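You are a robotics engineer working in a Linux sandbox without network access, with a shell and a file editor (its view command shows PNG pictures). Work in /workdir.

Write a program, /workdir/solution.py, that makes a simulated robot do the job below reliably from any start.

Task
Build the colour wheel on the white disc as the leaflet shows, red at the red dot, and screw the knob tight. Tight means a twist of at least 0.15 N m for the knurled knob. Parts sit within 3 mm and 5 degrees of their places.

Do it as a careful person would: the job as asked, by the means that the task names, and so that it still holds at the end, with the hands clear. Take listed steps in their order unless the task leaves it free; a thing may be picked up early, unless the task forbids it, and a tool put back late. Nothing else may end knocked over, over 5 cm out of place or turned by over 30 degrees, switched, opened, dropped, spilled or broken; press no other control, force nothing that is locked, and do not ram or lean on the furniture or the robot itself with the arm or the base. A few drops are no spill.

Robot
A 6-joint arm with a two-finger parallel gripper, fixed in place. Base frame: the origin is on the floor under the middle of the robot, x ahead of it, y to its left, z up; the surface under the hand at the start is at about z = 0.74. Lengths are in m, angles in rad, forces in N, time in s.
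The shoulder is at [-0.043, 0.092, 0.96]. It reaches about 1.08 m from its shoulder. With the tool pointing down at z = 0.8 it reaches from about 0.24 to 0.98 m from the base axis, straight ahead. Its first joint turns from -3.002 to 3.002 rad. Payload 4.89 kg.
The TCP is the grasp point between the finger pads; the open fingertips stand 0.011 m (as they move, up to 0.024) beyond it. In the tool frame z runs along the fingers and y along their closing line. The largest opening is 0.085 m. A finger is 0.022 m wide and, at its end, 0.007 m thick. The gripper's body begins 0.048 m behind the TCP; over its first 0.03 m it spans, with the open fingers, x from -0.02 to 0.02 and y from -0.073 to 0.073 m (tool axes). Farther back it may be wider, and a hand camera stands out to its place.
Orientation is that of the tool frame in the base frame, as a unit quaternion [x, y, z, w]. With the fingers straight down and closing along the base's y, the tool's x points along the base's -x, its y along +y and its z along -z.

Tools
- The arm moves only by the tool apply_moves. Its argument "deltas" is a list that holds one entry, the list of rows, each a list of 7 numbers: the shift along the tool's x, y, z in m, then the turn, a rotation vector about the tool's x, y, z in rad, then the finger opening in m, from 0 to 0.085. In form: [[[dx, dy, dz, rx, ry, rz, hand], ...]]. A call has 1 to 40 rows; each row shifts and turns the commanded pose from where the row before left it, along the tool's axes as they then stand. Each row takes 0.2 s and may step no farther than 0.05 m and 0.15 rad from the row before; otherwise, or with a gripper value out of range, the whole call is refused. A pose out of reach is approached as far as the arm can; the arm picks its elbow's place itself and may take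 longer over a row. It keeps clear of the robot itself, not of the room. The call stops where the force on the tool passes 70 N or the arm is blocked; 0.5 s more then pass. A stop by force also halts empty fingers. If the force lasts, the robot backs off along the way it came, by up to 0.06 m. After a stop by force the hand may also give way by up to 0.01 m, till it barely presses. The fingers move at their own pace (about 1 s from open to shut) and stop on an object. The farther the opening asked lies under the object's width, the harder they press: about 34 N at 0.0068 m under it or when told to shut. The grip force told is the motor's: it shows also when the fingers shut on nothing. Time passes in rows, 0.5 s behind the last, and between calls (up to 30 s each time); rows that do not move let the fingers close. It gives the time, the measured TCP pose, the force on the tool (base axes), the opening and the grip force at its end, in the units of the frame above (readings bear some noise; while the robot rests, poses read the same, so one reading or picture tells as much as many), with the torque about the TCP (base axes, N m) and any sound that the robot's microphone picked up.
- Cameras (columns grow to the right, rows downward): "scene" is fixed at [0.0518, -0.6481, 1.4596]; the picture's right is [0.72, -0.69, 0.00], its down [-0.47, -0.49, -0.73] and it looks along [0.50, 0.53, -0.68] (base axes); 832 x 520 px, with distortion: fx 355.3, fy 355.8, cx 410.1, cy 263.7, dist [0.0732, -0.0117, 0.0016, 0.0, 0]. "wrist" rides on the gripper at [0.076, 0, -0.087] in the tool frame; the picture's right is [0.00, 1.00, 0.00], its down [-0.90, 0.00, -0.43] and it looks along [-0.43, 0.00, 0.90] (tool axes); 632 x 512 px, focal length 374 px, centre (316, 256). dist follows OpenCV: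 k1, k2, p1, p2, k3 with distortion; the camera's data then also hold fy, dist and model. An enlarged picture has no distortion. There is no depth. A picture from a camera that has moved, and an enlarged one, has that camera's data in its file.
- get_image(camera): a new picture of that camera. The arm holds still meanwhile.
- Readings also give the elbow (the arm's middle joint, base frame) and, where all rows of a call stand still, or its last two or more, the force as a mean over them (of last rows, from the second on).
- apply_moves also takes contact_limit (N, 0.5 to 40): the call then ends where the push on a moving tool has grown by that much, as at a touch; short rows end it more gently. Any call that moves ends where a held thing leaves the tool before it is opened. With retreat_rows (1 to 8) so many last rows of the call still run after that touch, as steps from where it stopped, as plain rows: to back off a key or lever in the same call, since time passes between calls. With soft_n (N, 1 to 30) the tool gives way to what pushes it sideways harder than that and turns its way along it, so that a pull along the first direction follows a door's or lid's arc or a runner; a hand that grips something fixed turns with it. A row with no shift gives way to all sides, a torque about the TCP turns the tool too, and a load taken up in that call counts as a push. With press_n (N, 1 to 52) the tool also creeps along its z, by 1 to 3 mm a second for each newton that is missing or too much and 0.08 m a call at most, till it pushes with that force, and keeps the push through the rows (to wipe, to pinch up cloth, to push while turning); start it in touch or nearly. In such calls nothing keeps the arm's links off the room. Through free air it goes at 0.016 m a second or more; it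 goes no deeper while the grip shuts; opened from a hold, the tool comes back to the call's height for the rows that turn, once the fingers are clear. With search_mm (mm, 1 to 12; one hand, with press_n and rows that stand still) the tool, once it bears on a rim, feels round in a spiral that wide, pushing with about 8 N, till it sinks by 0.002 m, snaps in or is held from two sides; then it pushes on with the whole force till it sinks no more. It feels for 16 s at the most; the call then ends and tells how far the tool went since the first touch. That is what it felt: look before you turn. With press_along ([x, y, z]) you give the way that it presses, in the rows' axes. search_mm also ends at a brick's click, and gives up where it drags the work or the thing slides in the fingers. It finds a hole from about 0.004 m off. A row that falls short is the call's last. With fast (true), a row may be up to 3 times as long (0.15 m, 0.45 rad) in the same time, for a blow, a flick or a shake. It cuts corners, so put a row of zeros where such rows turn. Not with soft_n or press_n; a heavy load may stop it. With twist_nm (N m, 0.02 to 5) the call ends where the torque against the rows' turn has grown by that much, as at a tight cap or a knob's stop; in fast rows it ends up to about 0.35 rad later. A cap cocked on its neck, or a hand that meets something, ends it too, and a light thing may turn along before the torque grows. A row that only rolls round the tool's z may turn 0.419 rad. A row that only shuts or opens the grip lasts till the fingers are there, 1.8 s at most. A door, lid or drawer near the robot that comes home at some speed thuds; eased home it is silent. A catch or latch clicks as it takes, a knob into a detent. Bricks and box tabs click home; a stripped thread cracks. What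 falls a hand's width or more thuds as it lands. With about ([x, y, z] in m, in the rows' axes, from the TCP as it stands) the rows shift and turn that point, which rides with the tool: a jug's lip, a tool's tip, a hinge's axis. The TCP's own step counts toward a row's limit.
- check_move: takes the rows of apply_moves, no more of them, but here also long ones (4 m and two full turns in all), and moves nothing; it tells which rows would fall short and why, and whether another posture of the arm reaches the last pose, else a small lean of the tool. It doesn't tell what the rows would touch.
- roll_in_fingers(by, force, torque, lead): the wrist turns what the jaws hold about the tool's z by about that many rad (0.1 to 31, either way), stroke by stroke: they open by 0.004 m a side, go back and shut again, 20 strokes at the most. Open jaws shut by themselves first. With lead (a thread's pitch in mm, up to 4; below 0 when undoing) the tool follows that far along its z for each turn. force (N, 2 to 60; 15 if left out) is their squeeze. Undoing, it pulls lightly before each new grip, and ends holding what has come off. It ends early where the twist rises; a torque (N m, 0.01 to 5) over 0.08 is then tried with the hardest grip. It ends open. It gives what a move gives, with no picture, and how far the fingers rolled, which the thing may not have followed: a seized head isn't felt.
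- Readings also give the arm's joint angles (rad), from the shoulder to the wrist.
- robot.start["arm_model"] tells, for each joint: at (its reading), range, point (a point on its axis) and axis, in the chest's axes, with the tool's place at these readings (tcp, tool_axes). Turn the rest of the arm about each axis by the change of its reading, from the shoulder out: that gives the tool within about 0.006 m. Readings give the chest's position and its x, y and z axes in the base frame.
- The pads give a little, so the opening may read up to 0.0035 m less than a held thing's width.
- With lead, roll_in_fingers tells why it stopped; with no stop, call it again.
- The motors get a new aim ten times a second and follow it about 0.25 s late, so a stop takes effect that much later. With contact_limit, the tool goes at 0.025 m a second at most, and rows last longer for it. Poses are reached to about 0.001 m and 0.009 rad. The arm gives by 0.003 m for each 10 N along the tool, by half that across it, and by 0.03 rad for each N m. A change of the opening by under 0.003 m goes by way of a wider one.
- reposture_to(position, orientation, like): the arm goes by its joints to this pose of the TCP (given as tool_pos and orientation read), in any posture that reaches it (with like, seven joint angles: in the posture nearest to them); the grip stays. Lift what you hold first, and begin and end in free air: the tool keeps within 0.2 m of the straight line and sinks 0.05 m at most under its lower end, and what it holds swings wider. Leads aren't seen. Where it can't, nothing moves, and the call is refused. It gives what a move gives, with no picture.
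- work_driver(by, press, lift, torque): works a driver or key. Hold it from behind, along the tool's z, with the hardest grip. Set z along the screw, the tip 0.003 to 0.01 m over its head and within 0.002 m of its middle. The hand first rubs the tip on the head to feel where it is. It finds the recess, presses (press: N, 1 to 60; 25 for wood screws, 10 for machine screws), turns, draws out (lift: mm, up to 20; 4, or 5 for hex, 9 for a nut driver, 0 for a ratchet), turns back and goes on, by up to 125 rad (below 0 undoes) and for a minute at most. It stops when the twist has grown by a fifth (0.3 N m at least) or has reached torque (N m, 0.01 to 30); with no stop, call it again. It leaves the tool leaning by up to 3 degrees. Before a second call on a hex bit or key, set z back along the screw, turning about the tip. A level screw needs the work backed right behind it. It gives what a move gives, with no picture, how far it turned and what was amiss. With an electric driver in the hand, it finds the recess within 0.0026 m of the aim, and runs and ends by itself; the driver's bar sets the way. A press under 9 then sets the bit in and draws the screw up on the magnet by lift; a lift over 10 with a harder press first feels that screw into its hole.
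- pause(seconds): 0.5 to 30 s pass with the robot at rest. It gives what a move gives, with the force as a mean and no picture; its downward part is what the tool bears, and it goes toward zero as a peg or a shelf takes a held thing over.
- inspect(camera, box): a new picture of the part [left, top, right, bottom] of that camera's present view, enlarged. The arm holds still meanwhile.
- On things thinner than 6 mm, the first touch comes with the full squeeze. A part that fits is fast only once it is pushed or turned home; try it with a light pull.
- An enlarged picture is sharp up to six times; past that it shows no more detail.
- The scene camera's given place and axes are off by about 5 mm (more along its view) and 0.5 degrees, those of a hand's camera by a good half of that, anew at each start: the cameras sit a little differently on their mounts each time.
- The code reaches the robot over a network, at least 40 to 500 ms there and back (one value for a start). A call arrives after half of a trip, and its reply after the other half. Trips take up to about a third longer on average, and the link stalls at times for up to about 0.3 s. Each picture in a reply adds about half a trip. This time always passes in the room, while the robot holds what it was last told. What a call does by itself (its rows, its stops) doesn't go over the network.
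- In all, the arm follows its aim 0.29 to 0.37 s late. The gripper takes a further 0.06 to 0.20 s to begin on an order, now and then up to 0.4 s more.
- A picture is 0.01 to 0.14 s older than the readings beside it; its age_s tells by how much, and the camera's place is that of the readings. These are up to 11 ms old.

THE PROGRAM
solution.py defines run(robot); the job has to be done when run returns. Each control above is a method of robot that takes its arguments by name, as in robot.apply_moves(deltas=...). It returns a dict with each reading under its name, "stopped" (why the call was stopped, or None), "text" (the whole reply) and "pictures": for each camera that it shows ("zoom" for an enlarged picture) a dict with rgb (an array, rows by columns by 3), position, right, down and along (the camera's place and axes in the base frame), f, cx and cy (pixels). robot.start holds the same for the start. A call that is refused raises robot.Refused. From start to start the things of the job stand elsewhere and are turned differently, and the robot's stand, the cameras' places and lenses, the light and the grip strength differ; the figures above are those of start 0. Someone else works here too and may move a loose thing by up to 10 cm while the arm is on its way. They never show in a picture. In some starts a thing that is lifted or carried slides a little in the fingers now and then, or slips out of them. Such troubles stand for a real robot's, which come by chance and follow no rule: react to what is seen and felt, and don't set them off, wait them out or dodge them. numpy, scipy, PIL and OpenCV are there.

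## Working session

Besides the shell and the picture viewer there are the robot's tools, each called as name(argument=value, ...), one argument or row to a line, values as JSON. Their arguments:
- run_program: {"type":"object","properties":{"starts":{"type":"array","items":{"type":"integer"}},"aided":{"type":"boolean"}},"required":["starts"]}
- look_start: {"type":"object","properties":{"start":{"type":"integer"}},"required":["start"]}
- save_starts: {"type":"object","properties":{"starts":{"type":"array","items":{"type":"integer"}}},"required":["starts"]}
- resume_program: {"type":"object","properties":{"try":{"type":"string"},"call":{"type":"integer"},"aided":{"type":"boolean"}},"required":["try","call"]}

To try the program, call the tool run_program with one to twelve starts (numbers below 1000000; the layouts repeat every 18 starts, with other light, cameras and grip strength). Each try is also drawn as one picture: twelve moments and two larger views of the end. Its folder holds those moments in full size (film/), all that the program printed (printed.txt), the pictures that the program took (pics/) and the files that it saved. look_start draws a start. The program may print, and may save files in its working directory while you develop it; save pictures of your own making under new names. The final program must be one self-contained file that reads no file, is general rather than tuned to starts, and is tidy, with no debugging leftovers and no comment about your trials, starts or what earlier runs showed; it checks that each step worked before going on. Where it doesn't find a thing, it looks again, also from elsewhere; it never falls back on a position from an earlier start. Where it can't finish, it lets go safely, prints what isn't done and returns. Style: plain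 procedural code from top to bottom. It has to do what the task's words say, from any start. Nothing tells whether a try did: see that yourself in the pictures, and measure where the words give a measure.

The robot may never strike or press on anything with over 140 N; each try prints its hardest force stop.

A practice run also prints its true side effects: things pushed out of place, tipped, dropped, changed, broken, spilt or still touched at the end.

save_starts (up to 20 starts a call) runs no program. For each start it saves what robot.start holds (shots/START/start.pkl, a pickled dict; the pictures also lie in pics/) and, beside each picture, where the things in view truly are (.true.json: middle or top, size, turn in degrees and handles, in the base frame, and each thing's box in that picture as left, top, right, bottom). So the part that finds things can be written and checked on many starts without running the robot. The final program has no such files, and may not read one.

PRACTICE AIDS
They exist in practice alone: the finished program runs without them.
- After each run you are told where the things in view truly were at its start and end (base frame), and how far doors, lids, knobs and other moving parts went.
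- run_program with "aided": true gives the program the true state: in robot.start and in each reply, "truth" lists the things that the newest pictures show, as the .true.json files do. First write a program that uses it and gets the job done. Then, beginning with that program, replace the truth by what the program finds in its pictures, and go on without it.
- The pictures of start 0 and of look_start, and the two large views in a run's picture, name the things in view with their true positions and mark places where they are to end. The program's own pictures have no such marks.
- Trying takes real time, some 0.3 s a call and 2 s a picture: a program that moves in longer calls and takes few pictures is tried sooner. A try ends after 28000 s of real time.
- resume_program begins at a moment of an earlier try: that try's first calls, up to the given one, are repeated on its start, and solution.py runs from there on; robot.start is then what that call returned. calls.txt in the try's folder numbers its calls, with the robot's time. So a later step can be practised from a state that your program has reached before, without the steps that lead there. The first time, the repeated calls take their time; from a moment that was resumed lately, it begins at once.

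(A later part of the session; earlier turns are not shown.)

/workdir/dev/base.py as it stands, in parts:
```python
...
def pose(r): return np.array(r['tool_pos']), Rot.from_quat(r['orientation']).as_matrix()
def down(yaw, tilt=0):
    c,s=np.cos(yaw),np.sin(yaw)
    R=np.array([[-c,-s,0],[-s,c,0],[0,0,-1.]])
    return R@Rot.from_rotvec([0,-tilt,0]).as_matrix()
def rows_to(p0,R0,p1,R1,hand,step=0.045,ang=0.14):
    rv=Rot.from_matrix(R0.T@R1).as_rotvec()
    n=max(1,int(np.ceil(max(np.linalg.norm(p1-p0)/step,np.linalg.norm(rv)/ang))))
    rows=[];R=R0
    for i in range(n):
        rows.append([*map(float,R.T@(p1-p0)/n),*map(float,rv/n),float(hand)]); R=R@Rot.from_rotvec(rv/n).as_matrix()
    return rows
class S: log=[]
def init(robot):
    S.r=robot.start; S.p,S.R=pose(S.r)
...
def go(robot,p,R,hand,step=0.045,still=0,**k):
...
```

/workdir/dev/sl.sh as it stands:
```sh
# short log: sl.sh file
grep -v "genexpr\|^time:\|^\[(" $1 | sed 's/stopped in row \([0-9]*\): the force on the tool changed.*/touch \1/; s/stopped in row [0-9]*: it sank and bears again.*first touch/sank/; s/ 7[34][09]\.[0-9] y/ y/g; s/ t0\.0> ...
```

```bash
cd /workdir; echo == 0; sh dev/sl.sh runs/012_start0/printed.txt | sed -n '/fit_part (orange)/,/fit_part (green)/p'; echo == 1; sh dev/sl.sh runs/012_start1/printed.txt | sed -n '/fit_part (blue)/,/fit_part (pointer)/p';echo == 2; sh dev/sl.sh runs/012_start2/printed.txt | sed -n '/fit_part (red)/,/fit_part (blue)/p'
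```

```text
== 0
> fit_part (orange) t=74
  > pick_up (orange) t=74
    plan_grip (orange) = ((0, (0, 0), 3.1416, 0.0520, 0.0630, 0.0040, True), 0.0000, True)
    fit pick_up (V12) <457.1 469.1 y-99.0> d [-0.3  0.1  0. ] [ 0.  0. -0.] ag 0.97 
  pick_up (orange) = True
  > put_in (orange) t=85
    fit check_hold (V13) <633.5 374.9 788.9 y90.2 t0.3> d [-0.8  0.3  0. ] [-0.   0.  -0.3] ag 0.98 
    fit fit_disc (V13) <699.5 374.9 y-134.9> d [ 0.1 -0.5  0. ] [ 0.  0. -0.] ag 0.90 
    let_go <-0.4 -0.1 0.1 y-0.4 t0.4> [-1.9, -3.5, 4.4] tool tilt 0.6 roll 112
  put_in (orange) = True
  fit fit_disc (V14) <699.4 374.8 y-134.9> d [0.1 0.1 0. ] [0. 0. 0.] ag 0.99 
  offset_from_seat (orange) = (0.0003, 0.0042)
> fit_part (yellow) t=110
  > pick_up (yellow) t=110
    plan_grip (yellow) = ((0, (0, 0), 3.1416, 0.0520, 0.0630, 0.0040, True), 0.0000, True)
    fit pick_up (V15) <896.1 260.0 y-172.1> d [0.1 0.4 0. ] [0.  0.  0.1] ag 0.99 
  pick_up (yellow) = True
  > put_in (yellow) t=118
    fit check_hold (V16) <652.3 422.5 790.1 y45.2 t0.2> d [-0.7  0.3 -0. ] [0.  0.  0.1] ag 0.99 
    fit fit_disc (V16) <699.7 375.2 y-134.9> d [-0.5 -0.1  0. ] [ 0.  0. -0.] ag 0.90 
    ! t=133 <653.1 421.2 791.1 y45.0 t0.6> F [-0.7, -0.6, -1.3] w 0.052 touch 7
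    > feel_down (yellow) t=133
      ! t=151 <651.6 423.8 785.9 y46.2 t0.7> F [-7.9, 5.4, 7.0] w 0.052  ['the tool went since the first touch: [-0.0015, 0.0028, -0.0001]']
    let_go <0.3 3.0 -0.1 y1.2 t0.3> [-7.9, 5.4, 7.0] tool tilt 0.7 roll 159
  put_in (yellow) = True
  fit fit_disc (V17) <698.8 378.7 y-134.0> d [-1.8 -3.1  0. ] [0.  0.  0.9] ag 0.98 
  offset_from_seat (yellow) = (0.0004, 0.0042)
> fit_part (green) t=160
== 1
> fit_part (blue) t=253
  > pick_up (blue) t=253
    plan_grip (blue) = ((0, (0, 0), 3.1416, 0.0520, 0.0630, 0.0040, True), 0.0000, True)
    fit pick_up (V27) <11.5 714.4 y-81.9> d [0.5 0.1 0. ] [0.  0.  0.2] ag 0.94 
  pick_up (blue) = True
  > put_in (blue) t=264
    fit check_hold (V28) <376.7 705.7 788.9 y-45.0 t0.2> d [ 0.   0.1 -0. ] [ 0.   0.  -0.1] ag 0.98 
    fit fit_disc (V28) <330.4 660.0 y-89.9> d [-0.1  0.4  0. ] [0. 0. 0.] ag 0.97 
    ! t=276 <376.2 707.1 791.1 y-44.3 t0.1> F [-0.2, 0.4, -0.8] w 0.052 touch 8
    > feel_down (blue) t=276
      ! t=283 <375.7 705.5 786.4 y-44.6 t0.5> F [0.0, -0.3, 1.2] w 0.052 sank: [-0.0005, -0.0016, 0.0]']
    let_go <0.3 -1.5 0.0 y0.1 t0.2> [0.0, -0.3, 1.2] tool tilt 0.5 roll -79
  put_in (blue) = True
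  fit fit_disc (V29) <330.0 658.9 y-89.9> d [ 1.1 -0.4  0. ] [0.  0.  0.1] ag 0.99 
  offset_from_seat (blue) = (0.0004, 0.0011)
> fit_part (purple) t=290
  > pick_up (purple) t=290
    plan_grip (purple) = ((0, (0, 0), 3.1416, 0.0520, 0.0630, 0.0040, True), 0.0000, True)
    fit pick_up (V30) <126.4 574.7 y-87.4> d [0.2 0.2 0. ] [0.  0.  0.4] ag 0.97 
  pick_up (purple) = True
  > put_in (purple) t=303
    fit check_hold (V31) <397.3 658.8 789.4 y-90.3 t0.3> d [-0.2  0.3 -0. ] [-0.   0.  -0.2] ag 0.94 
    fit fit_disc (V31) <330.1 658.6 y-89.9> d [0.3 0.1 0. ] [ 0.  0. -0.] ag 0.99 
    let_go <-0.1 0.1 -0.0 y0.0 t0.1> [-0.4, 0.5, 2.4] tool tilt 0.2 roll -38
  put_in (purple) = True
  fit fit_disc (V32) <329.9 658.9 y-89.8> d [-0.3 -0.2  0. ] [0.  0.  0.1] ag 0.99 
  offset_from_seat (purple) = (0.0007, 0.0117)
> fit_part (pink) t=325
  > pick_up (pink) t=325
    plan_grip (pink) = ((0.4000, (0.0080, 0), 3.1416, 0.0520, 0.0630, 0.0040, True), 0.0000, True)
    fit pick_up (V33) <654.3 710.8 y-134.1> d [ 0.3 -0.3  0. ] [0. 0. 0.] ag 0.99 
  pick_up (pink) = True
  > put_in (pink) t=337
    fit check_hold (V34) <376.5 612.5 789.8 y-135.0 t0.1> d [-0.4  0.5  0. ] [-0.   0.   0.2] ag 0.92 
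    fit fit_disc (V34) <330.1 658.5 y-89.8> d [0.4 0.2 0. ] [ 0.   0.  -0.1] ag 0.95 
    ! t=349 <370.7 607.2 798.1 y-135.0 t0.3> F [0.1, -1.1, 1.3] w 0.0521 touch 5
    > feel_down (pink) t=349
      ! t=358 <370.7 608.3 793.2 y-136.1 t1.0> F [0.5, 0.8, 0.9] w 0.0521 sank: [-0.0003, 0.0012, -0.0048]']
    fit check_hold (V35) <376.4 613.2 790.4 y-134.8 t0.4> d [-0.1 -0.4  0. ] [-0. -0.  0.] ag 0.98 
    fit fit_disc (V35) <329.8 659.3 y-89.7> d [-0.7 -0.3  0. ] [0.  0.  0.1] ag 0.95 
    ! t=368 <371.0 606.2 798.5 y-134.7 t0.9> F [0.2, -0.9, 0.5] w 0.0521 touch 5
    fit check_hold (V36) <376.0 613.3 790.5 y-134.9 t0.2> d [ 0.2 -0.2  0. ] [-0.  -0.  -0.1] ag 0.97 
    fit fit_disc (V36) <329.8 659.3 y-89.6> d [-0.1  0.   0. ] [0.  0.  0.1] ag 0.97 
    ! t=379 <371.0 607.9 798.3 y-134.4 t0.5> F [0.0, -0.6, 1.1] w 0.0521 touch 4
  put_in (pink) = False
  > set_aside () t=379
    free_spot () = <489.5 558.3 764.6 y-104.2 t0.3>
    ! t=386 <488.0 559.5 764.9 y-104.4 t0.3> F [-0.2, -0.2, 0.4] w 0.0521 touch 17
    let_go <-47.5 112.2 -21.7 y30.1 t0.2> [-0.2, -0.2, 0.4] tool tilt 0.3 roll -34
    > locate (pink) t=388
      parts_in (0.2800) = {pink:<490.7 568.0 y-104.4>}
  > pick_up (pink) t=392
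    plan_grip (pink) = ((0, (0, 0), 3.1416, 0.0520, 0.0630, 0.0040, True), 0.0000, True)
    fit pick_up (V38) <490.5 567.7 y-104.5> d [ 0.3 -0.2  0. ] [ 0.   0.  -0.1] ag 0.99 
  pick_up (pink) = True
  > put_in (pink) t=403
    fit check_hold (V39) <379.2 614.0 790.0 y-134.4 t0.3> d [-0.4  0.4 -0. ] [-0.   0.   0.4] ag 1.00 
    fit fit_disc (V39) <329.9 659.1 y-89.7> d [0.2 0.  0. ] [ 0.   0.  -0.1] ag 0.97 
    let_go <-0.3 0.2 0.0 y0.0 t0.2> [-0.2, -1.7, 3.6] tool tilt 0.6 roll 6
  put_in (pink) = True
  fit fit_disc (V40) <329.7 659.3 y-89.6> d [-0.1 -0.1  0. ] [0.  0.  0.1] ag 0.98 
  offset_from_seat (pink) = (0.0001, 0.0025)
> fit_part (pointer) t=419
== 2
> fit_part (red) t=47
  > pick_up (red) t=47
    plan_grip (red) = ((0, (0, 0), 3.1416, 0.0520, 0.0630, 0.0040, True), -0.0000, True)
    fit pick_up (V9) <737.4 220.8 y-62.1> d [-0.7 -1.4  0. ] [0. 0. 0.] ag 1.00 
  pick_up (red) = True
  > put_in (red) t=63
    fit check_hold (V10) <603.8 347.3 790.9 y139.6 t0.3> d [-0.8  0.1  0. ] [ 0.  -0.  -0.4] ag 0.98 
    fit fit_disc (V10) <645.6 396.6 y-130.5> d [ 0.  -0.4  0. ] [0. 0. 0.] ag 0.98 
    ! t=80 <602.7 346.2 790.4 y139.6 t0.2> F [0.6, 0.3, 1.0] w 0.052 touch 8
    > feel_down (red) t=80
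      ! t=97 <600.7 338.7 790.2 y139.7 t0.1> F [-1.0, -2.1, 5.8] w 0.052  ['the tool went since the first touch: [-0.0022, -0.0077, 0.0]']
    fit check_hold (V11) <600.9 347.3 789.9 y135.4 t0.1> d [2.8 1.2 0. ] [ 0.  -0.  -4.3] ag 0.41 
    fit fit_disc (V11) <642.4 393.4 y-131.3> d [ 4.5 -0.4  0. ] [ 0.   0.  -0.9] ag 0.23 
    > find_disc () t=99
        fit fit_disc (V12) <643.0 388.8 y-130.1 t0.2> d [ 0.2 -0.5 -0. ] [-0.1 -0.2 -0.1] ag 0.99 
      disc_in () = <643.6 388.6 y-130.0>
    find_disc () = V12
    fit check_hold (V13) <602.5 337.6 792.1 y140.0 t0.3> d [ 0.1 -0.1  0. ] [-0. -0.  0.] ag 0.95 
    fit fit_disc (V13) <642.5 389.3 y-130.1> d [ 0.2 -1.3  0. ] [ 0.   0.  -0.1] ag 0.97 
    let_go <-0.2 0.4 -0.2 y-0.3 t0.2> [-0.4, -0.6, 4.1] tool tilt 0.8 roll 61
  put_in (red) = True
  fit fit_disc (V14) <642.8 388.9 y-130.3> d [0.2 0.5 0. ] [ 0.   0.  -0.1] ag 0.98 
  offset_from_seat (red) = (0.0003, 0.0045)
> fit_part (orange) t=124
  > pick_up (orange) t=124
    plan_grip (orange) = ((0, (0, 0), 0, 0.0520, 0.0630, 0.0040, True), -0.0000, True)
    fit pick_up (V15) <506.8 519.6 y-48.9> d [ 0.6 -0.1  0. ] [ 0.  0. -0.] ag 1.00 
  pick_up (orange) = True
  > put_in (orange) t=140
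    fit check_hold (V16) <575.6 383.1 791.1 y94.9 t0.3> d [-0.2  0.2  0. ] [-0.  -0.   0.3] ag 0.99 
    fit fit_disc (V16) <642.4 389.2 y-130.3> d [-0.  -0.4  0. ] [ 0.   0.  -0.1] ag 0.91 
    let_go <0.4 0.2 -0.1 y0.1> [-1.7, 3.9, 3.1] tool tilt 0.4 roll -70
  put_in (orange) = True
  fit fit_disc (V17) <642.7 389.1 y-130.3> d [-0.1  0.2  0. ] [0. 0. 0.] ag 1.00 
  offset_from_seat (orange) = (0.0002, 0.0017)
> fit_part (yellow) t=161
  > pick_up (yellow) t=161
    plan_grip (yellow) = ((0, (0, 0), 0, 0.0520, 0.0630, 0.0040, True), 0.0000, True)
    fit pick_up (V18) <852.9 246.3 y80.2> d [0.2 0.8 0. ] [ 0.   0.  -0.1] ag 0.99 
  pick_up (yellow) = True
  > put_in (yellow) t=172
    fit check_hold (V19) <590.3 429.5 788.6 y49.9 t0.2> d [ 0.4 -0.2  0. ] [-0.  -0.   0.1] ag 0.99 
    fit fit_disc (V19) <642.4 389.0 y-130.1> d [ 0.3 -0.1  0. ] [0.  0.  0.1] ag 0.87 
    ! t=185 <592.4 433.0 793.3 y-130.2 t0.2> F [0.3, -1.1, 1.1] w 0.0521 touch 7
    > feel_down (yellow) t=185
      ! t=188 <592.2 432.3 787.2 y-130.8 t0.3> F [0.5, 0.0, 0.7] w 0.0521 sank: [-0.0002, -0.0007, -0.006]']
    let_go <1.2 0.2 -0.2 y-0.6 t0.1> [0.5, 0.0, 0.7] tool tilt 0.3 roll -21
  put_in (yellow) = True
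  fit fit_disc (V20) <642.7 389.0 y-130.3> d [-0.2  0.2  0. ] [ 0.   0.  -0.1] ag 0.99 
  offset_from_seat (yellow) = (0.0005, 0.0055)
> fit_part (green) t=193
  > pick_up (green) t=193
    plan_grip (green) = ((0, (0, 0), 3.1416, 0.0520, 0.0630, 0.0040, True), 0.0000, True)
    fit pick_up (V21) <392.9 587.3 y-110.1> d [-0.3  0.2  0. ] [ 0.   0.  -0.1] ag 1.00 
  pick_up (green) = True
  > put_in (green) t=209
    fit check_hold (V22) <637.1 452.6 790.0 y4.5 t0.1> d [-0.6 -0.3  0. ] [ 0. -0. -0.] ag 0.97 
    fit fit_disc (V22) <642.5 388.9 y-130.3> d [ 0.2 -0.1  0. ] [ 0.  0. -0.] ag 0.98 
    ! t=223 <639.6 455.1 794.3 y4.8 t0.3> F [-0.2, -0.1, 0.1] w 0.052 touch 7
    > feel_down (green) t=223
      ! t=228 <636.8 454.8 786.6 y4.4 t0.5> F [-0.7, -1.0, 1.3] w 0.052 sank: [-0.0025, -0.0011, -0.0079]']
    let_go <-0.9 0.1 0.1 y-0.1> [-0.7, -1.0, 1.3] tool tilt 0.5 roll -157
  put_in (green) = True
  fit fit_disc (V23) <642.7 388.7 y-130.3> d [0.  0.2 0. ] [0. 0. 0.] ag 0.99 
  offset_from_seat (green) = (0.0014, 0.0044)
> fit_part (teal) t=237
  > pick_up (teal) t=237
    plan_grip (teal) = ((0, (0, 0), 3.1416, 0.0520, 0.0630, 0.0040, True), 0.0000, True)
    fit pick_up (V24) <544.4 172.8 y144.7> d [0.2 0.4 0. ] [ 0.  0. -0.] ag 0.99 
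  pick_up (teal) = True
  > put_in (teal) t=249
    fit check_hold (V25) <686.6 437.9 788.2 y-40.3 t0.2> d [0.7 0.  0. ] [ 0.  0. -0.] ag 1.00 
    fit fit_disc (V25) <642.5 388.9 y-130.3> d [-0.1 -0.2  0. ] [ 0.  0. -0.] ag 0.98 
    let_go <-0.7 0.2 0.1 y0.0 t0.3> [-0.7, -2.4, 2.9] tool tilt 0.5 roll -114
  put_in (teal) = True
  fit fit_disc (V26) <642.5 389.1 y-130.3> d [-0.2 -0.1  0. ] [0. 0. 0.] ag 0.98 
  offset_from_seat (teal) = (0.0017, 0.0010)
> fit_part (blue) t=274
```

```bash
cd /workdir; cat dev/base.py > solution.py; cat >> solution.py <<'E'
def run(robot):
    init(robot); R=down(0.5); p=np.array([.55,.05,.86]); h=.05
    def g(d,tag='',**k):
        nonlocal p
        p=p+np.array(d)*1e-3
        S.r=robot.apply_moves(deltas=[rows_to(S.p,S.R,p,R,h,k.pop('step',.045))+[[0]*6+[h]]*k.pop('still',0)],**k); S.p,S.R=p,R
        p1,R1=pose(S.r); print(tag,d,'err',np.round((p1-p)*1000,1),np.round(1000*Rot.from_matrix(R1@R.T).as_rotvec(),0))
    go(robot,[.55,.05,1.0],R,h); go(robot,p,R,h)
    for i in range(3): g([0,0,0])
    for i in range(8): g([0,0,-1])
    for i in range(8): g([0,.4,0])
    for i in range(8): g([0,-.4,0])
    for i in range(8): g([.4,0,0])
    for i in range(8): g([-.4,0,0])
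    for i in range(4):
        g([0,0,20]); g([0,0,-8],step=.002,contact_limit=5); g([0,0,-4],step=.002,contact_limit=5); g([0,0,-4],step=.002,contact_limit=5); g([0,0,-4],step=.002,contact_limit=5)
    for i in range(4):
        g([0,0,20]); g([0,0,-8],step=.002); g([0,0,-4],step=.002); g([0,0,-4],step=.002); g([0,0,-4],step=.002)
E
```

```text
(no output)
```

run_program(
  starts=[2],
  aided=true,
)

```text
start 2: the program ran to its end; ended at 102 s after 85 calls; force stops 0; side effects: none; picture: runs/013_start2/film.png
truly, at the start (base frame, m): wheel disc middle [0.646, 0.397, 0.773], turned -41.0 degrees; red colour block middle [0.737, 0.221, 0.748], turned -62.0 degrees; orange colour block middle [0.506, 0.52, 0.748], turned -49.0 degrees; yellow colour block middle [0.853, 0.246, 0.748], turned 80.0 degrees; green colour block middle [0.393, 0.587, 0.748], turned -110.0 degrees; teal colour block middle [0.544, 0.174, 0.748], turned 145.0 degrees; blue colour block middle [0.535, 0.621, 0.748], turned 17.0 degrees; purple colour block middle [0.435, 0.453, 0.748], turned -28.0 degrees; pink colour block middle [0.82, 0.099, 0.748], turned -71.0 degrees; three-armed pointer middle [0.347, 0.294, 0.747], turned 156.0 degrees; knurled knob middle [0.45, 0.233, 0.748], turned 94.0 degrees; leaflet middle [0.819, 0.565, 0.873], turned -45.0 degrees
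truly, at the end (base frame, m): wheel disc middle [0.646, 0.397, 0.773], turned -41.0 degrees; red colour block middle [0.737, 0.221, 0.748], turned -62.0 degrees; orange colour block middle [0.506, 0.52, 0.748], turned -49.0 degrees; yellow colour block middle [0.853, 0.246, 0.748], turned 80.0 degrees; green colour block middle [0.393, 0.587, 0.748], turned -110.0 degrees; teal colour block middle [0.544, 0.174, 0.748], turned 145.0 degrees; blue colour block middle [0.535, 0.621, 0.748], turned 17.0 degrees; purple colour block middle [0.435, 0.453, 0.748], turned -28.0 degrees; pink colour block middle [0.82, 0.099, 0.748], turned -71.0 degrees; three-armed pointer middle [0.347, 0.294, 0.747], turned 156.0 degrees; knurled knob middle [0.45, 0.233, 0.748], turned 94.0 degrees; brass spacer middle [0.824, -0.017, 0.746], turned -50.0 degrees; pressure block middle [0.87, 0.029, 0.747], turned -41.0 degrees; brass spacer middle [0.866, -0.06, 0.746], turned -40.0 degrees; pressure block middle [0.912, -0.014, 0.747], turned -49.0 degrees; thumb nut middle [0.919, 0.078, 0.748], turned -45.0 degrees
2  0.2 -0.4] [-0.  2. -5.]
 [0.4, 0, 0] err [ 0.5 -0.3 -0.6] [-0.  2. -5.]
 [0.4, 0, 0] err [ 1.4  0.6 -0.7] [-1.  4. -5.]
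 [0.4, 0, 0] err [ 1.   0.6 -0.7] [-0.  2. -5.]
 [0.4, 0, 0] err [1.4 0.2 0.6] [-0.  2. -5.]
 [0.4, 0, 0] err [1.  0.2 0.5] [-0.  2. -5.]
 [0.4, 0, 0] err [0.6 0.2 0.5] [-0.  2. -5.]
 [-0.4, 0, 0] err [ 1.1  0.2 -0.5] [-0.  2. -5.]
 [-0.4, 0, 0] err [ 0.3 -0.2 -0.5] [-0.  2. -5.]
 [-0.4, 0, 0] err [ 0.7 -0.2 -0.6] [-0.  2. -5.]
 [-0.4, 0, 0] err [ 0.  -0.2  0.5] [-0.  2. -5.]
 [-0.4, 0, 0] err [ 0.1 -1.   0.5] [-0.  2. -5.]
 [-0.4, 0, 0] err [-0.1  0.2  0.8] [-0.  2. -5.]
 [-0.4, 0, 0] err [0.2 0.2 1.7] [-0.  2. -5.]
 [-0.4, 0, 0] err [0.6 0.2 1.6] [-0.  2. -5.]
 [0, 0, 20] err [0.1 1.1 0.7] [-0.  2. -5.]
 [0, 0, -8] err [0.3 1.2 0.2] [-1.  4. -5.]
 [0, 0, -4] err [ 0.7  0.8 -0.1] [-0.  2. -5.]
 [0, 0, -4] err [0.1 0.3 0.2] [-0.  2. -5.]
 [0, 0, -4] err [0.2 0.2 0.2] [-0.  2. -5.]
 [0, 0, 20] err [0.4 1.4 0.9] [-0.  2. -5.]
 [0, 0, -8] err [ 0.2  0.1 -1.2] [-0.  2. -5.]
 [0, 0, -4] err [1.2 0.3 0.1] [-0.  2. -5.]
 [0, 0, -4] err [0.3 1.2 0. ] [-0.  2. -5.]
 [0, 0, -4] err [0.2 0.1 0.7] [-0.  2. -5.]
 [0, 0, 20] err [ 0.8 -0.8  0. ] [-0.  2. -5.]
 [0, 0, -8] err [0.3 0.5 0.4] [-0.  2. -5.]
 [0, 0, -4] err [0.3 0.3 0.4] [-0.  2. -5.]
 [0, 0, -4] err [0.2 0.3 0.1] [-0.  2. -5.]
 [0, 0, -4] err [0.4 0.5 0.9] [-0.  2. -5.]
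 [0, 0, 20] err [ 0.1 -0.4  2.1] [-0.  2. -5.]
 [0, 0, -8] err [0.5 0.3 0.7] [-1.  4. -5.]
 [0, 0, -4] err [ 0.2 -0.6  1.4] [-0.  2. -5.]
 [0, 0, -4] err [ 0.3 -0.7  1.7] [-0.  2. -5.]
 [0, 0, -4] err [ 0.1 -0.7  0.9] [-0.  2. -5.]
 [0, 0, 20] err [-1.3 -1.3  1.4] [-0.  2. -5.]
 [0, 0, -8] err [ 0.9 -0.1  1.6] [-1.  4. -5.]
 [0, 0, -4] err [0.2 0.9 2.3] [-0.  2. -5.]
 [0, 0, -4] err [1.5 0.5 1.5] [-0.  2. -5.]
 [0, 0, -4] err [ 1.  -0.1  1.4] [-1.  4. -5.]
 [0, 0, 20] err [ 1.3 -0.1  1.2] [-0.  2. -5.]
 [0, 0, -8] err [0.3 0.2 2.1] [-0.  2. -5.]
 [0, 0, -4] err [0.2 0.  3.3] [-0.  2. -5.]
 [0, 0, -4] err [0.4 0.  2. ] [-0.  2. -5.]
 [0, 0, -4] err [ 0.2 -0.3  1.8] [-0.  2. -5.]
 [0, 0, 20] err [ 1.1 -0.4  1.6] [-0.  2. -5.]
 [0, 0, -8] err [ 0.4 -0.1  2.3] [-0.  2. -5.]
 [0, 0, -4] err [-0.7  0.2  2.1] [-0.  2. -5.]
 [0, 0, -4] err [0.4 0.2 2.8] [-0.  2. -5.]
 [0, 0, -4] err [0.1 0.  1.8] [-0.  2. -5.]
 [0, 0, 20] err [0. 1. 2.] [-0.  2. -5.]
 [0, 0, -8] err [-0.9  0.4  2. ] [-1.  4. -5.]
 [0, 0, -4] err [0.4 0.9 2.4] [-1.  4. -5.]
 [0, 0, -4] err [0.  0.  3.7] [-0.  2. -5.]
 [0, 0, -4] err [ 0.  -0.1  2.6] [-0.  2. -5.]
```

```bash
cd /workdir; cat $(ls -d runs/*_start2 | tail -1)/printed.txt | cut -c1-100
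```

```text
go [0.55 0.05 1.  ] err [ 3.5 -5.6  0.3] rot [ 3.9  1.  -2.8] None t 2.1 F [0.1, -0.1, 0.3] w 0.0504
go [0.55 0.05 0.86] err [ 2.5 -2.2 -0.6] rot [-1.   3.9 -4.7] None t 3.7 F [0.0, -0.4, 0.6] w 0.0504
 [0, 0, 0] err [ 2.3 -2.3 -0.6] [-0.  2. -5.]
 [0, 0, 0] err [ 2.3 -2.3 -0.6] [-0.  2. -5.]
 [0, 0, 0] err [ 2.3 -2.3 -0.6] [-0.  2. -5.]
 [0, 0, -1] err [ 1.5 -0.9  0.4] [-0.  2. -5.]
 [0, 0, -1] err [ 0.7 -0.8 -0.7] [-0.  2. -5.]
 [0, 0, -1] err [ 0.8 -0.9  0.4] [-0.  2. -5.]
 [0, 0, -1] err [-0.2 -0.4 -0.5] [-0.  2. -5.]
 [0, 0, -1] err [-0.2 -0.4 -0.6] [-0.  2. -5.]
 [0, 0, -1] err [-0.2 -0.5 -0.6] [-0.  2. -5.]
 [0, 0, -1] err [ 0.2  0.4 -1.6] [-0.  2. -5.]
 [0, 0, -1] err [ 0.2  0.4 -0.6] [-0.  2. -5.]
 [0, 0.4, 0] err [ 0.2  0.  -0.6] [-0.  2. -5.]
 [0, 0.4, 0] err [ 0.2 -0.4 -0.6] [-0.  2. -5.]
 [0, 0.4, 0] err [ 0.4  0.4 -0.4] [-0.  2. -5.]
 [0, 0.4, 0] err [-0.6  0.   0.5] [-0.  2. -5.]
 [0, 0.4, 0] err [-0.4  0.6  0.4] [-0.  2. -5.]
 [0, 0.4, 0] err [-0.4  0.1  0.4] [-0.  2. -5.]
 [0, 0.4, 0] err [-1.   1.   0.8] [-0.  2. -5.]
 [0, 0.4, 0] err [-1.   0.6  0.7] [-0.  2. -5.]
 [0, -0.4, 0] err [-1.   1.   0.7] [-0.  2. -5.]
 [0, -0.4, 0] err [-1.   1.4  0.7] [-0.  2. -5.]
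 [0, -0.4, 0] err [-0.3  0.6  0.3] [-0.  2. -5.]
 [0, -0.4, 0] err [ 0.3 -0.2 -0.6] [-0.  2. -5.]
 [0, -0.4, 0] err [ 0.2  0.4 -0.4] [-0.  2. -5.]
 [0, -0.4, 0] err [-0.3 -0.3  0.6] [-0.  2. -5.]
 [0, -0.4, 0] err [-0.3  0.1  0.6] [-0.  2. -5.]
 [0, -0.4, 0] err [ 0.   0.7 -0.5] [-0.  2. -5.]
 [0.4, 0, 0] err [0.4 0.1 0.5] [-0.  2. -5.]
 [0.4, 0, 0] err [ 0.2  0.2 -0.4] [-0.  2. -5.]
 [0.4, 0, 0] err [ 0.5 -0.3 -0.6] [-0.  2. -5.]
 [0.4, 0, 0] err [ 1.4  0.6 -0.7] [-1.  4. -5.]
 [0.4, 0, 0] err [ 1.   0.6 -0.7] [-0.  2. -5.]
 [0.4, 0, 0] err [1.4 0.2 0.6] [-0.  2. -5.]
 [0.4, 0, 0] err [1.  0.2 0.5] [-0.  2. -5.]
 [0.4, 0, 0] err [0.6 0.2 0.5] [-0.  2. -5.]
 [-0.4, 0, 0] err [ 1.1  0.2 -0.5] [-0.  2. -5.]
 [-0.4, 0, 0] err [ 0.3 -0.2 -0.5] [-0.  2. -5.]
 [-0.4, 0, 0] err [ 0.7 -0.2 -0.6] [-0.  2. -5.]
 [-0.4, 0, 0] err [ 0.  -0.2  0.5] [-0.  2. -5.]
 [-0.4, 0, 0] err [ 0.1 -1.   0.5] [-0.  2. -5.]
 [-0.4, 0, 0] err [-0.1  0.2  0.8] [-0.  2. -5.]
 [-0.4, 0, 0] err [0.2 0.2 1.7] [-0.  2. -5.]
 [-0.4, 0, 0] err [0.6 0.2 1.6] [-0.  2. -5.]
 [0, 0, 20] err [0.1 1.1 0.7] [-0.  2. -5.]
 [0, 0, -8] err [0.3 1.2 0.2] [-1.  4. -5.]
 [0, 0, -4] err [ 0.7  0.8 -0.1] [-0.  2. -5.]
 [0, 0, -4] err [0.1 0.3 0.2] [-0.  2. -5.]
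 [0, 0, -4] err [0.2 0.2 0.2] [-0.  2. -5.]
 [0, 0, 20] err [0.4 1.4 0.9] [-0.  2. -5.]
 [0, 0, -8] err [ 0.2  0.1 -1.2] [-0.  2. -5.]
 [0, 0, -4] err [1.2 0.3 0.1] [-0.  2. -5.]
 [0, 0, -4] err [0.3 1.2 0. ] [-0.  2. -5.]
 [0, 0, -4] err [0.2 0.1 0.7] [-0.  2. -5.]
 [0, 0, 20] err [ 0.8 -0.8  0. ] [-0.  2. -5.]
 [0, 0, -8] err [0.3 0.5 0.4] [-0.  2. -5.]
 [0, 0, -4] err [0.3 0.3 0.4] [-0.  2. -5.]
 [0, 0, -4] err [0.2 0.3 0.1] [-0.  2. -5.]
 [0, 0, -4] err [0.4 0.5 0.9] [-0.  2. -5.]
 [0, 0, 20] err [ 0.1 -0.4  2.1] [-0.  2. -5.]
 [0, 0, -8] err [0.5 0.3 0.7] [-1.  4. -5.]
 [0, 0, -4] err [ 0.2 -0.6  1.4] [-0.  2. -5.]
 [0, 0, -4] err [ 0.3 -0.7  1.7] [-0.  2. -5.]
 [0, 0, -4] err [ 0.1 -0.7  0.9] [-0.  2. -5.]
 [0, 0, 20] err [-1.3 -1.3  1.4] [-0.  2. -5.]
 [0, 0, -8] err [ 0.9 -0.1  1.6] [-1.  4. -5.]
 [0, 0, -4] err [0.2 0.9 2.3] [-0.  2. -5.]
 [0, 0, -4] err [1.5 0.5 1.5] [-0.  2. -5.]
 [0, 0, -4] err [ 1.  -0.1  1.4] [-1.  4. -5.]
 [0, 0, 20] err [ 1.3 -0.1  1.2] [-0.  2. -5.]
 [0, 0, -8] err [0.3 0.2 2.1] [-0.  2. -5.]
 [0, 0, -4] err [0.2 0.  3.3] [-0.  2. -5.]
 [0, 0, -4] err [0.4 0.  2. ] [-0.  2. -5.]
 [0, 0, -4] err [ 0.2 -0.3  1.8] [-0.  2. -5.]
 [0, 0, 20] err [ 1.1 -0.4  1.6] [-0.  2. -5.]
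 [0, 0, -8] err [ 0.4 -0.1  2.3] [-0.  2. -5.]
 [0, 0, -4] err [-0.7  0.2  2.1] [-0.  2. -5.]
 [0, 0, -4] err [0.4 0.2 2.8] [-0.  2. -5.]
 [0, 0, -4] err [0.1 0.  1.8] [-0.  2. -5.]
 [0, 0, 20] err [0. 1. 2.] [-0.  2. -5.]
 [0, 0, -8] err [-0.9  0.4  2. ] [-1.  4. -5.]
 [0, 0, -4] err [0.4 0.9 2.4] [-1.  4. -5.]
 [0, 0, -4] err [0.  0.  3.7] [-0.  2. -5.]
 [0, 0, -4] err [ 0.  -0.1  2.6] [-0.  2. -5.]
```

```bash
cd /workdir; cat dev/base.py > solution.py; cat >> solution.py <<'E'
def run(robot):
    init(robot); R=down(0.5); h=.05
    go(robot,[.6,.05,1.0],R,h); go(robot,[.6,.05,.9],R,h)
    z=lambda d:[0,0,d*1e-3,0,0,0,h]
    V={'none':[],'tiny6':[z(.02),z(-.02)]*3,'0.3x6':[z(.3),z(-.3)]*3,'1x6':[z(1),z(-1)]*3,'tiny2':[z(.02),z(-.02)],'tiny12':[z(.02),z(-.02)]*6}
    out={k:[] for k in V}
    for i in range(10):
        for k,extra in V.items():
            p=np.array([.6,.05,.9]); q=p+[0,.13,0]
            S.r=robot.apply_moves(deltas=[rows_to(p,R,q,R,h)+rows_to(q,R,p,R,h)+extra])
            out[k].append((pose(S.r)[0]-p)*1e3)
    for k,e in out.items():
        e=np.array(e); print(k,np.round(e.mean(0),1),np.round(e.std(0),2),np.round(e[:,1],1),np.round(e[:,2],1))
E
```

```text
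(no output)
```

run_program(
  starts=[2,5],
  aided=true,
)

```text
start 2: the program ran to its end; ended at 187 s after 62 calls; force stops 0; side effects: none; picture: runs/014_start2/film.png
truly, at the start (base frame, m): wheel disc middle [0.646, 0.397, 0.773], turned -41.0 degrees; red colour block middle [0.737, 0.221, 0.748], turned -62.0 degrees; orange colour block middle [0.506, 0.52, 0.748], turned -49.0 degrees; yellow colour block middle [0.853, 0.246, 0.748], turned 80.0 degrees; green colour block middle [0.393, 0.587, 0.748], turned -110.0 degrees; teal colour block middle [0.544, 0.174, 0.748], turned 145.0 degrees; blue colour block middle [0.535, 0.621, 0.748], turned 17.0 degrees; purple colour block middle [0.435, 0.453, 0.748], turned -28.0 degrees; pink colour block middle [0.82, 0.099, 0.748], turned -71.0 degrees; three-armed pointer middle [0.347, 0.294, 0.747], turned 156.0 degrees; knurled knob middle [0.45, 0.233, 0.748], turned 94.0 degrees; leaflet middle [0.819, 0.565, 0.873], turned -45.0 degrees
truly, at the end (base frame, m): wheel disc middle [0.646, 0.397, 0.773], turned -41.0 degrees; red colour block middle [0.737, 0.221, 0.748], turned -62.0 degrees; orange colour block middle [0.506, 0.52, 0.748], turned -49.0 degrees; yellow colour block middle [0.853, 0.246, 0.748], turned 80.0 degrees; green colour block middle [0.393, 0.587, 0.748], turned -110.0 degrees; teal colour block middle [0.544, 0.174, 0.748], turned 145.0 degrees; blue colour block middle [0.535, 0.621, 0.748], turned 17.0 degrees; purple colour block middle [0.435, 0.453, 0.748], turned -28.0 degrees; pink colour block middle [0.82, 0.099, 0.748], turned -71.0 degrees; three-armed pointer middle [0.347, 0.294, 0.747], turned 156.0 degrees; knurled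 knob middle [0.45, 0.233, 0.748], turned 94.0 degrees; brass spacer middle [0.824, -0.017, 0.746], turned -50.0 degrees; pressure block middle [0.87, 0.029, 0.747], turned -41.0 degrees; brass spacer middle [0.866, -0.06, 0.746], turned -40.0 degrees; pressure block middle [0.912, -0.014, 0.747], turned -49.0 degrees; thumb nut middle [0.919, 0.078, 0.748], turned -45.0 degrees
go [0.6  0.05 1.  ] err [ 3.6 -6.9  0.4] rot [ 4.4 -0.9 -0.8] None t 2.1 F [-0.2, -0.2, 0.4] w 0.0504 0.0
go [0.6  0.05 0.9 ] err [ 3.5 -0.7  1. ] rot [-0.5  1.9 -0.8] None t 3.5 F [-0.1, -0.3, 0.6] w 0.0504 0.1
none [-0.7 -0.2 -0.4] [1.48 2.04 2.35] [ 0.6 -0.6  4.3 -1.7 -3.6 -1.8 -0.7  1.   1.2 -0.9] [-0.1 -1.5 -2.7  2.2  1.9 -3.6  1.8  2.4 -4.1 -0.4]
tiny6 [-0.4 -0.5 -0.4] [1.36 1.38 1.95] [-1.1 -2.6  0.4 -1.5  1.9 -0.1 -1.1 -2.2  0.7  0.9] [ 2.4 -1.9  0.1 -0.8  0.2  1.4  0.5  0.1 -5.2 -0.3]
0.3x6 [-0.   0.2  0.3] [0.61 0.57 0.45] [-0.4  1.2  0.2 -0.4 -0.1  0.6  0.3  1.1  0.1 -0.5] [ 0.9  0.2  0.3  0.   0.6 -0.5  0.5  1.  -0.2  0.6]
1x6 [ 0.  -0.4  0.1] [0.59 0.66 0.39] [-1.2 -0.3 -0.5  0.1 -1.   0.  -1.3  0.3  0.7 -1. ] [ 0.8 -0.2 -0.2 -0.2  0.7 -0.3  0.5 -0.1  0.2  0.2]
tiny2 [ 0.4 -0.2  0.5] [1.54 1.39 1.57] [-0.8 -0.2  0.3 -0.8  0.3  2.1 -2.1 -2.3 -0.2  2. ] [-0.3  0.7  2.8 -2.6  0.   2.7 -0.8  0.1  0.2  1.9]
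tiny12 [ 0.  -0.1  0.6] [1.51 1.61 1.65] [-1.  -1.9 -1.8  0.   2.2  0.8 -1.4  2.4 -1.6  1.5] [ 2.1 -0.2  0.3 -1.9  3.5 -1.7  0.4  0.5  2.6  0. ]

start 5: the program ran to its end; ended at 206 s after 62 calls; force stops 0; side effects: none; picture: runs/014_start5/film.png
truly, at the start (base frame, m): wheel disc middle [0.746, 0.342, 0.773], turned -50.0 degrees; red colour block middle [0.817, 0.14, 0.748], turned -41.0 degrees; orange colour block middle [0.659, 0.514, 0.748], turned -50.0 degrees; yellow colour block middle [1.025, 0.218, 0.748], turned -54.0 degrees; green colour block middle [0.401, 0.216, 0.748], turned -67.0 degrees; teal colour block middle [0.668, 0.107, 0.748], turned 65.0 degrees; blue colour block middle [0.561, 0.62, 0.748], turned 84.0 degrees; purple colour block middle [0.494, 0.497, 0.748], turned 71.0 degrees; pink colour block middle [0.919, 0.11, 0.748], turned -123.0 degrees; three-armed pointer middle [0.538, 0.223, 0.747], turned 44.0 degrees; knurled knob middle [0.652, 0.199, 0.748], turned 180.0 degrees
truly, at the end (base frame, m): wheel disc middle [0.746, 0.342, 0.773], turned -50.0 degrees; red colour block middle [0.817, 0.14, 0.748], turned -41.0 degrees; orange colour block middle [0.659, 0.514, 0.748], turned -50.0 degrees; yellow colour block middle [1.025, 0.218, 0.748], turned -54.0 degrees; green colour block middle [0.401, 0.216, 0.748], turned -67.0 degrees; teal colour block middle [0.668, 0.107, 0.748], turned 65.0 degrees; blue colour block middle [0.561, 0.62, 0.748], turned 84.0 degrees; purple colour block middle [0.494, 0.497, 0.748], turned 71.0 degrees; pink colour block middle [0.919, 0.11, 0.748], turned -123.0 degrees; three-armed pointer middle [0.538, 0.223, 0.747], turned 44.0 degrees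; knurled knob middle [0.652, 0.199, 0.748], turned 180.0 degrees; brass spacer middle [0.93, -0.053, 0.746], turned -50.0 degrees; pressure block middle [0.976, -0.007, 0.747], turned -41.0 degrees; brass spacer middle [0.972, -0.095, 0.746], turned -40.0 degrees
go [0.6  0.05 1.  ] err [ 1.  -1.3 -0.3] rot [-3.9 -1.  -0.8] None t 3.7 F [-0.1, 0.1, 0.0] w 0.0507 0.1
go [0.6  0.05 0.9 ] err [-0.3 -0.8  0.1] rot [-3.9 -1.  -0.8] None t 6.2 F [0.9, 0.2, 0.1] w 0.0507 0.1
none [-0.5  0.1  0.5] [1.62 1.04 1.01] [ 1.8 -0.2  0.9 -2.   0.2 -0.3 -0.2 -0.9  0.8  1.1] [ 2.6  0.8 -0.3  0.7 -0.1 -0.6 -0.3  0.1 -0.1  2. ]
tiny6 [-0.8  0.6  0.2] [0.89 1.34 0.81] [ 0.  -0.4  3.5 -0.2  1.5  0.9  0.   0.2  2.2 -1.3] [ 0.6  0.  -0.3  0.  -0.6 -0.3  1.6  0.5  1.4 -1.1]
0.3x6 [-0.   0.3 -0.2] [0.48 0.41 0.3 ] [ 0.4  0.   0.3  0.4 -0.3  0.9 -0.5  0.7  0.6  0.2] [-0.5 -0.6 -0.4 -0.1 -0.3 -0.6  0.2  0.1  0.2 -0.4]
1x6 [ 0.2  0.3 -0.5] [0.4  0.41 0.58] [ 0.  -0.1  0.1  1.2  0.5  0.  -0.2  0.2  0.5  0.7] [-0.5  0.6 -1.7 -0.5 -0.4 -0.8 -0.2 -1.  -0.5  0. ]
tiny2 [ 0.4  0.2 -0.2] [1.34 0.68 0.97] [ 1.2 -0.1 -1.1 -0.5  0.3 -0.3  1.   0.5  0.5  0.7] [-1.6 -0.5 -0.9  1.1 -0.3  1.4 -0.5  0.1 -1.3  0.9]
tiny12 [ 0.1  0.  -0.4] [1.23 0.88 1.25] [-0.6 -0.9 -0.2 -0.4  0.8 -0.2  1.  -1.2  0.   1.8] [-0.8 -1.   0.1 -0.6 -1.9 -1.  -0.8  2.8 -1.4  0.5]
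```

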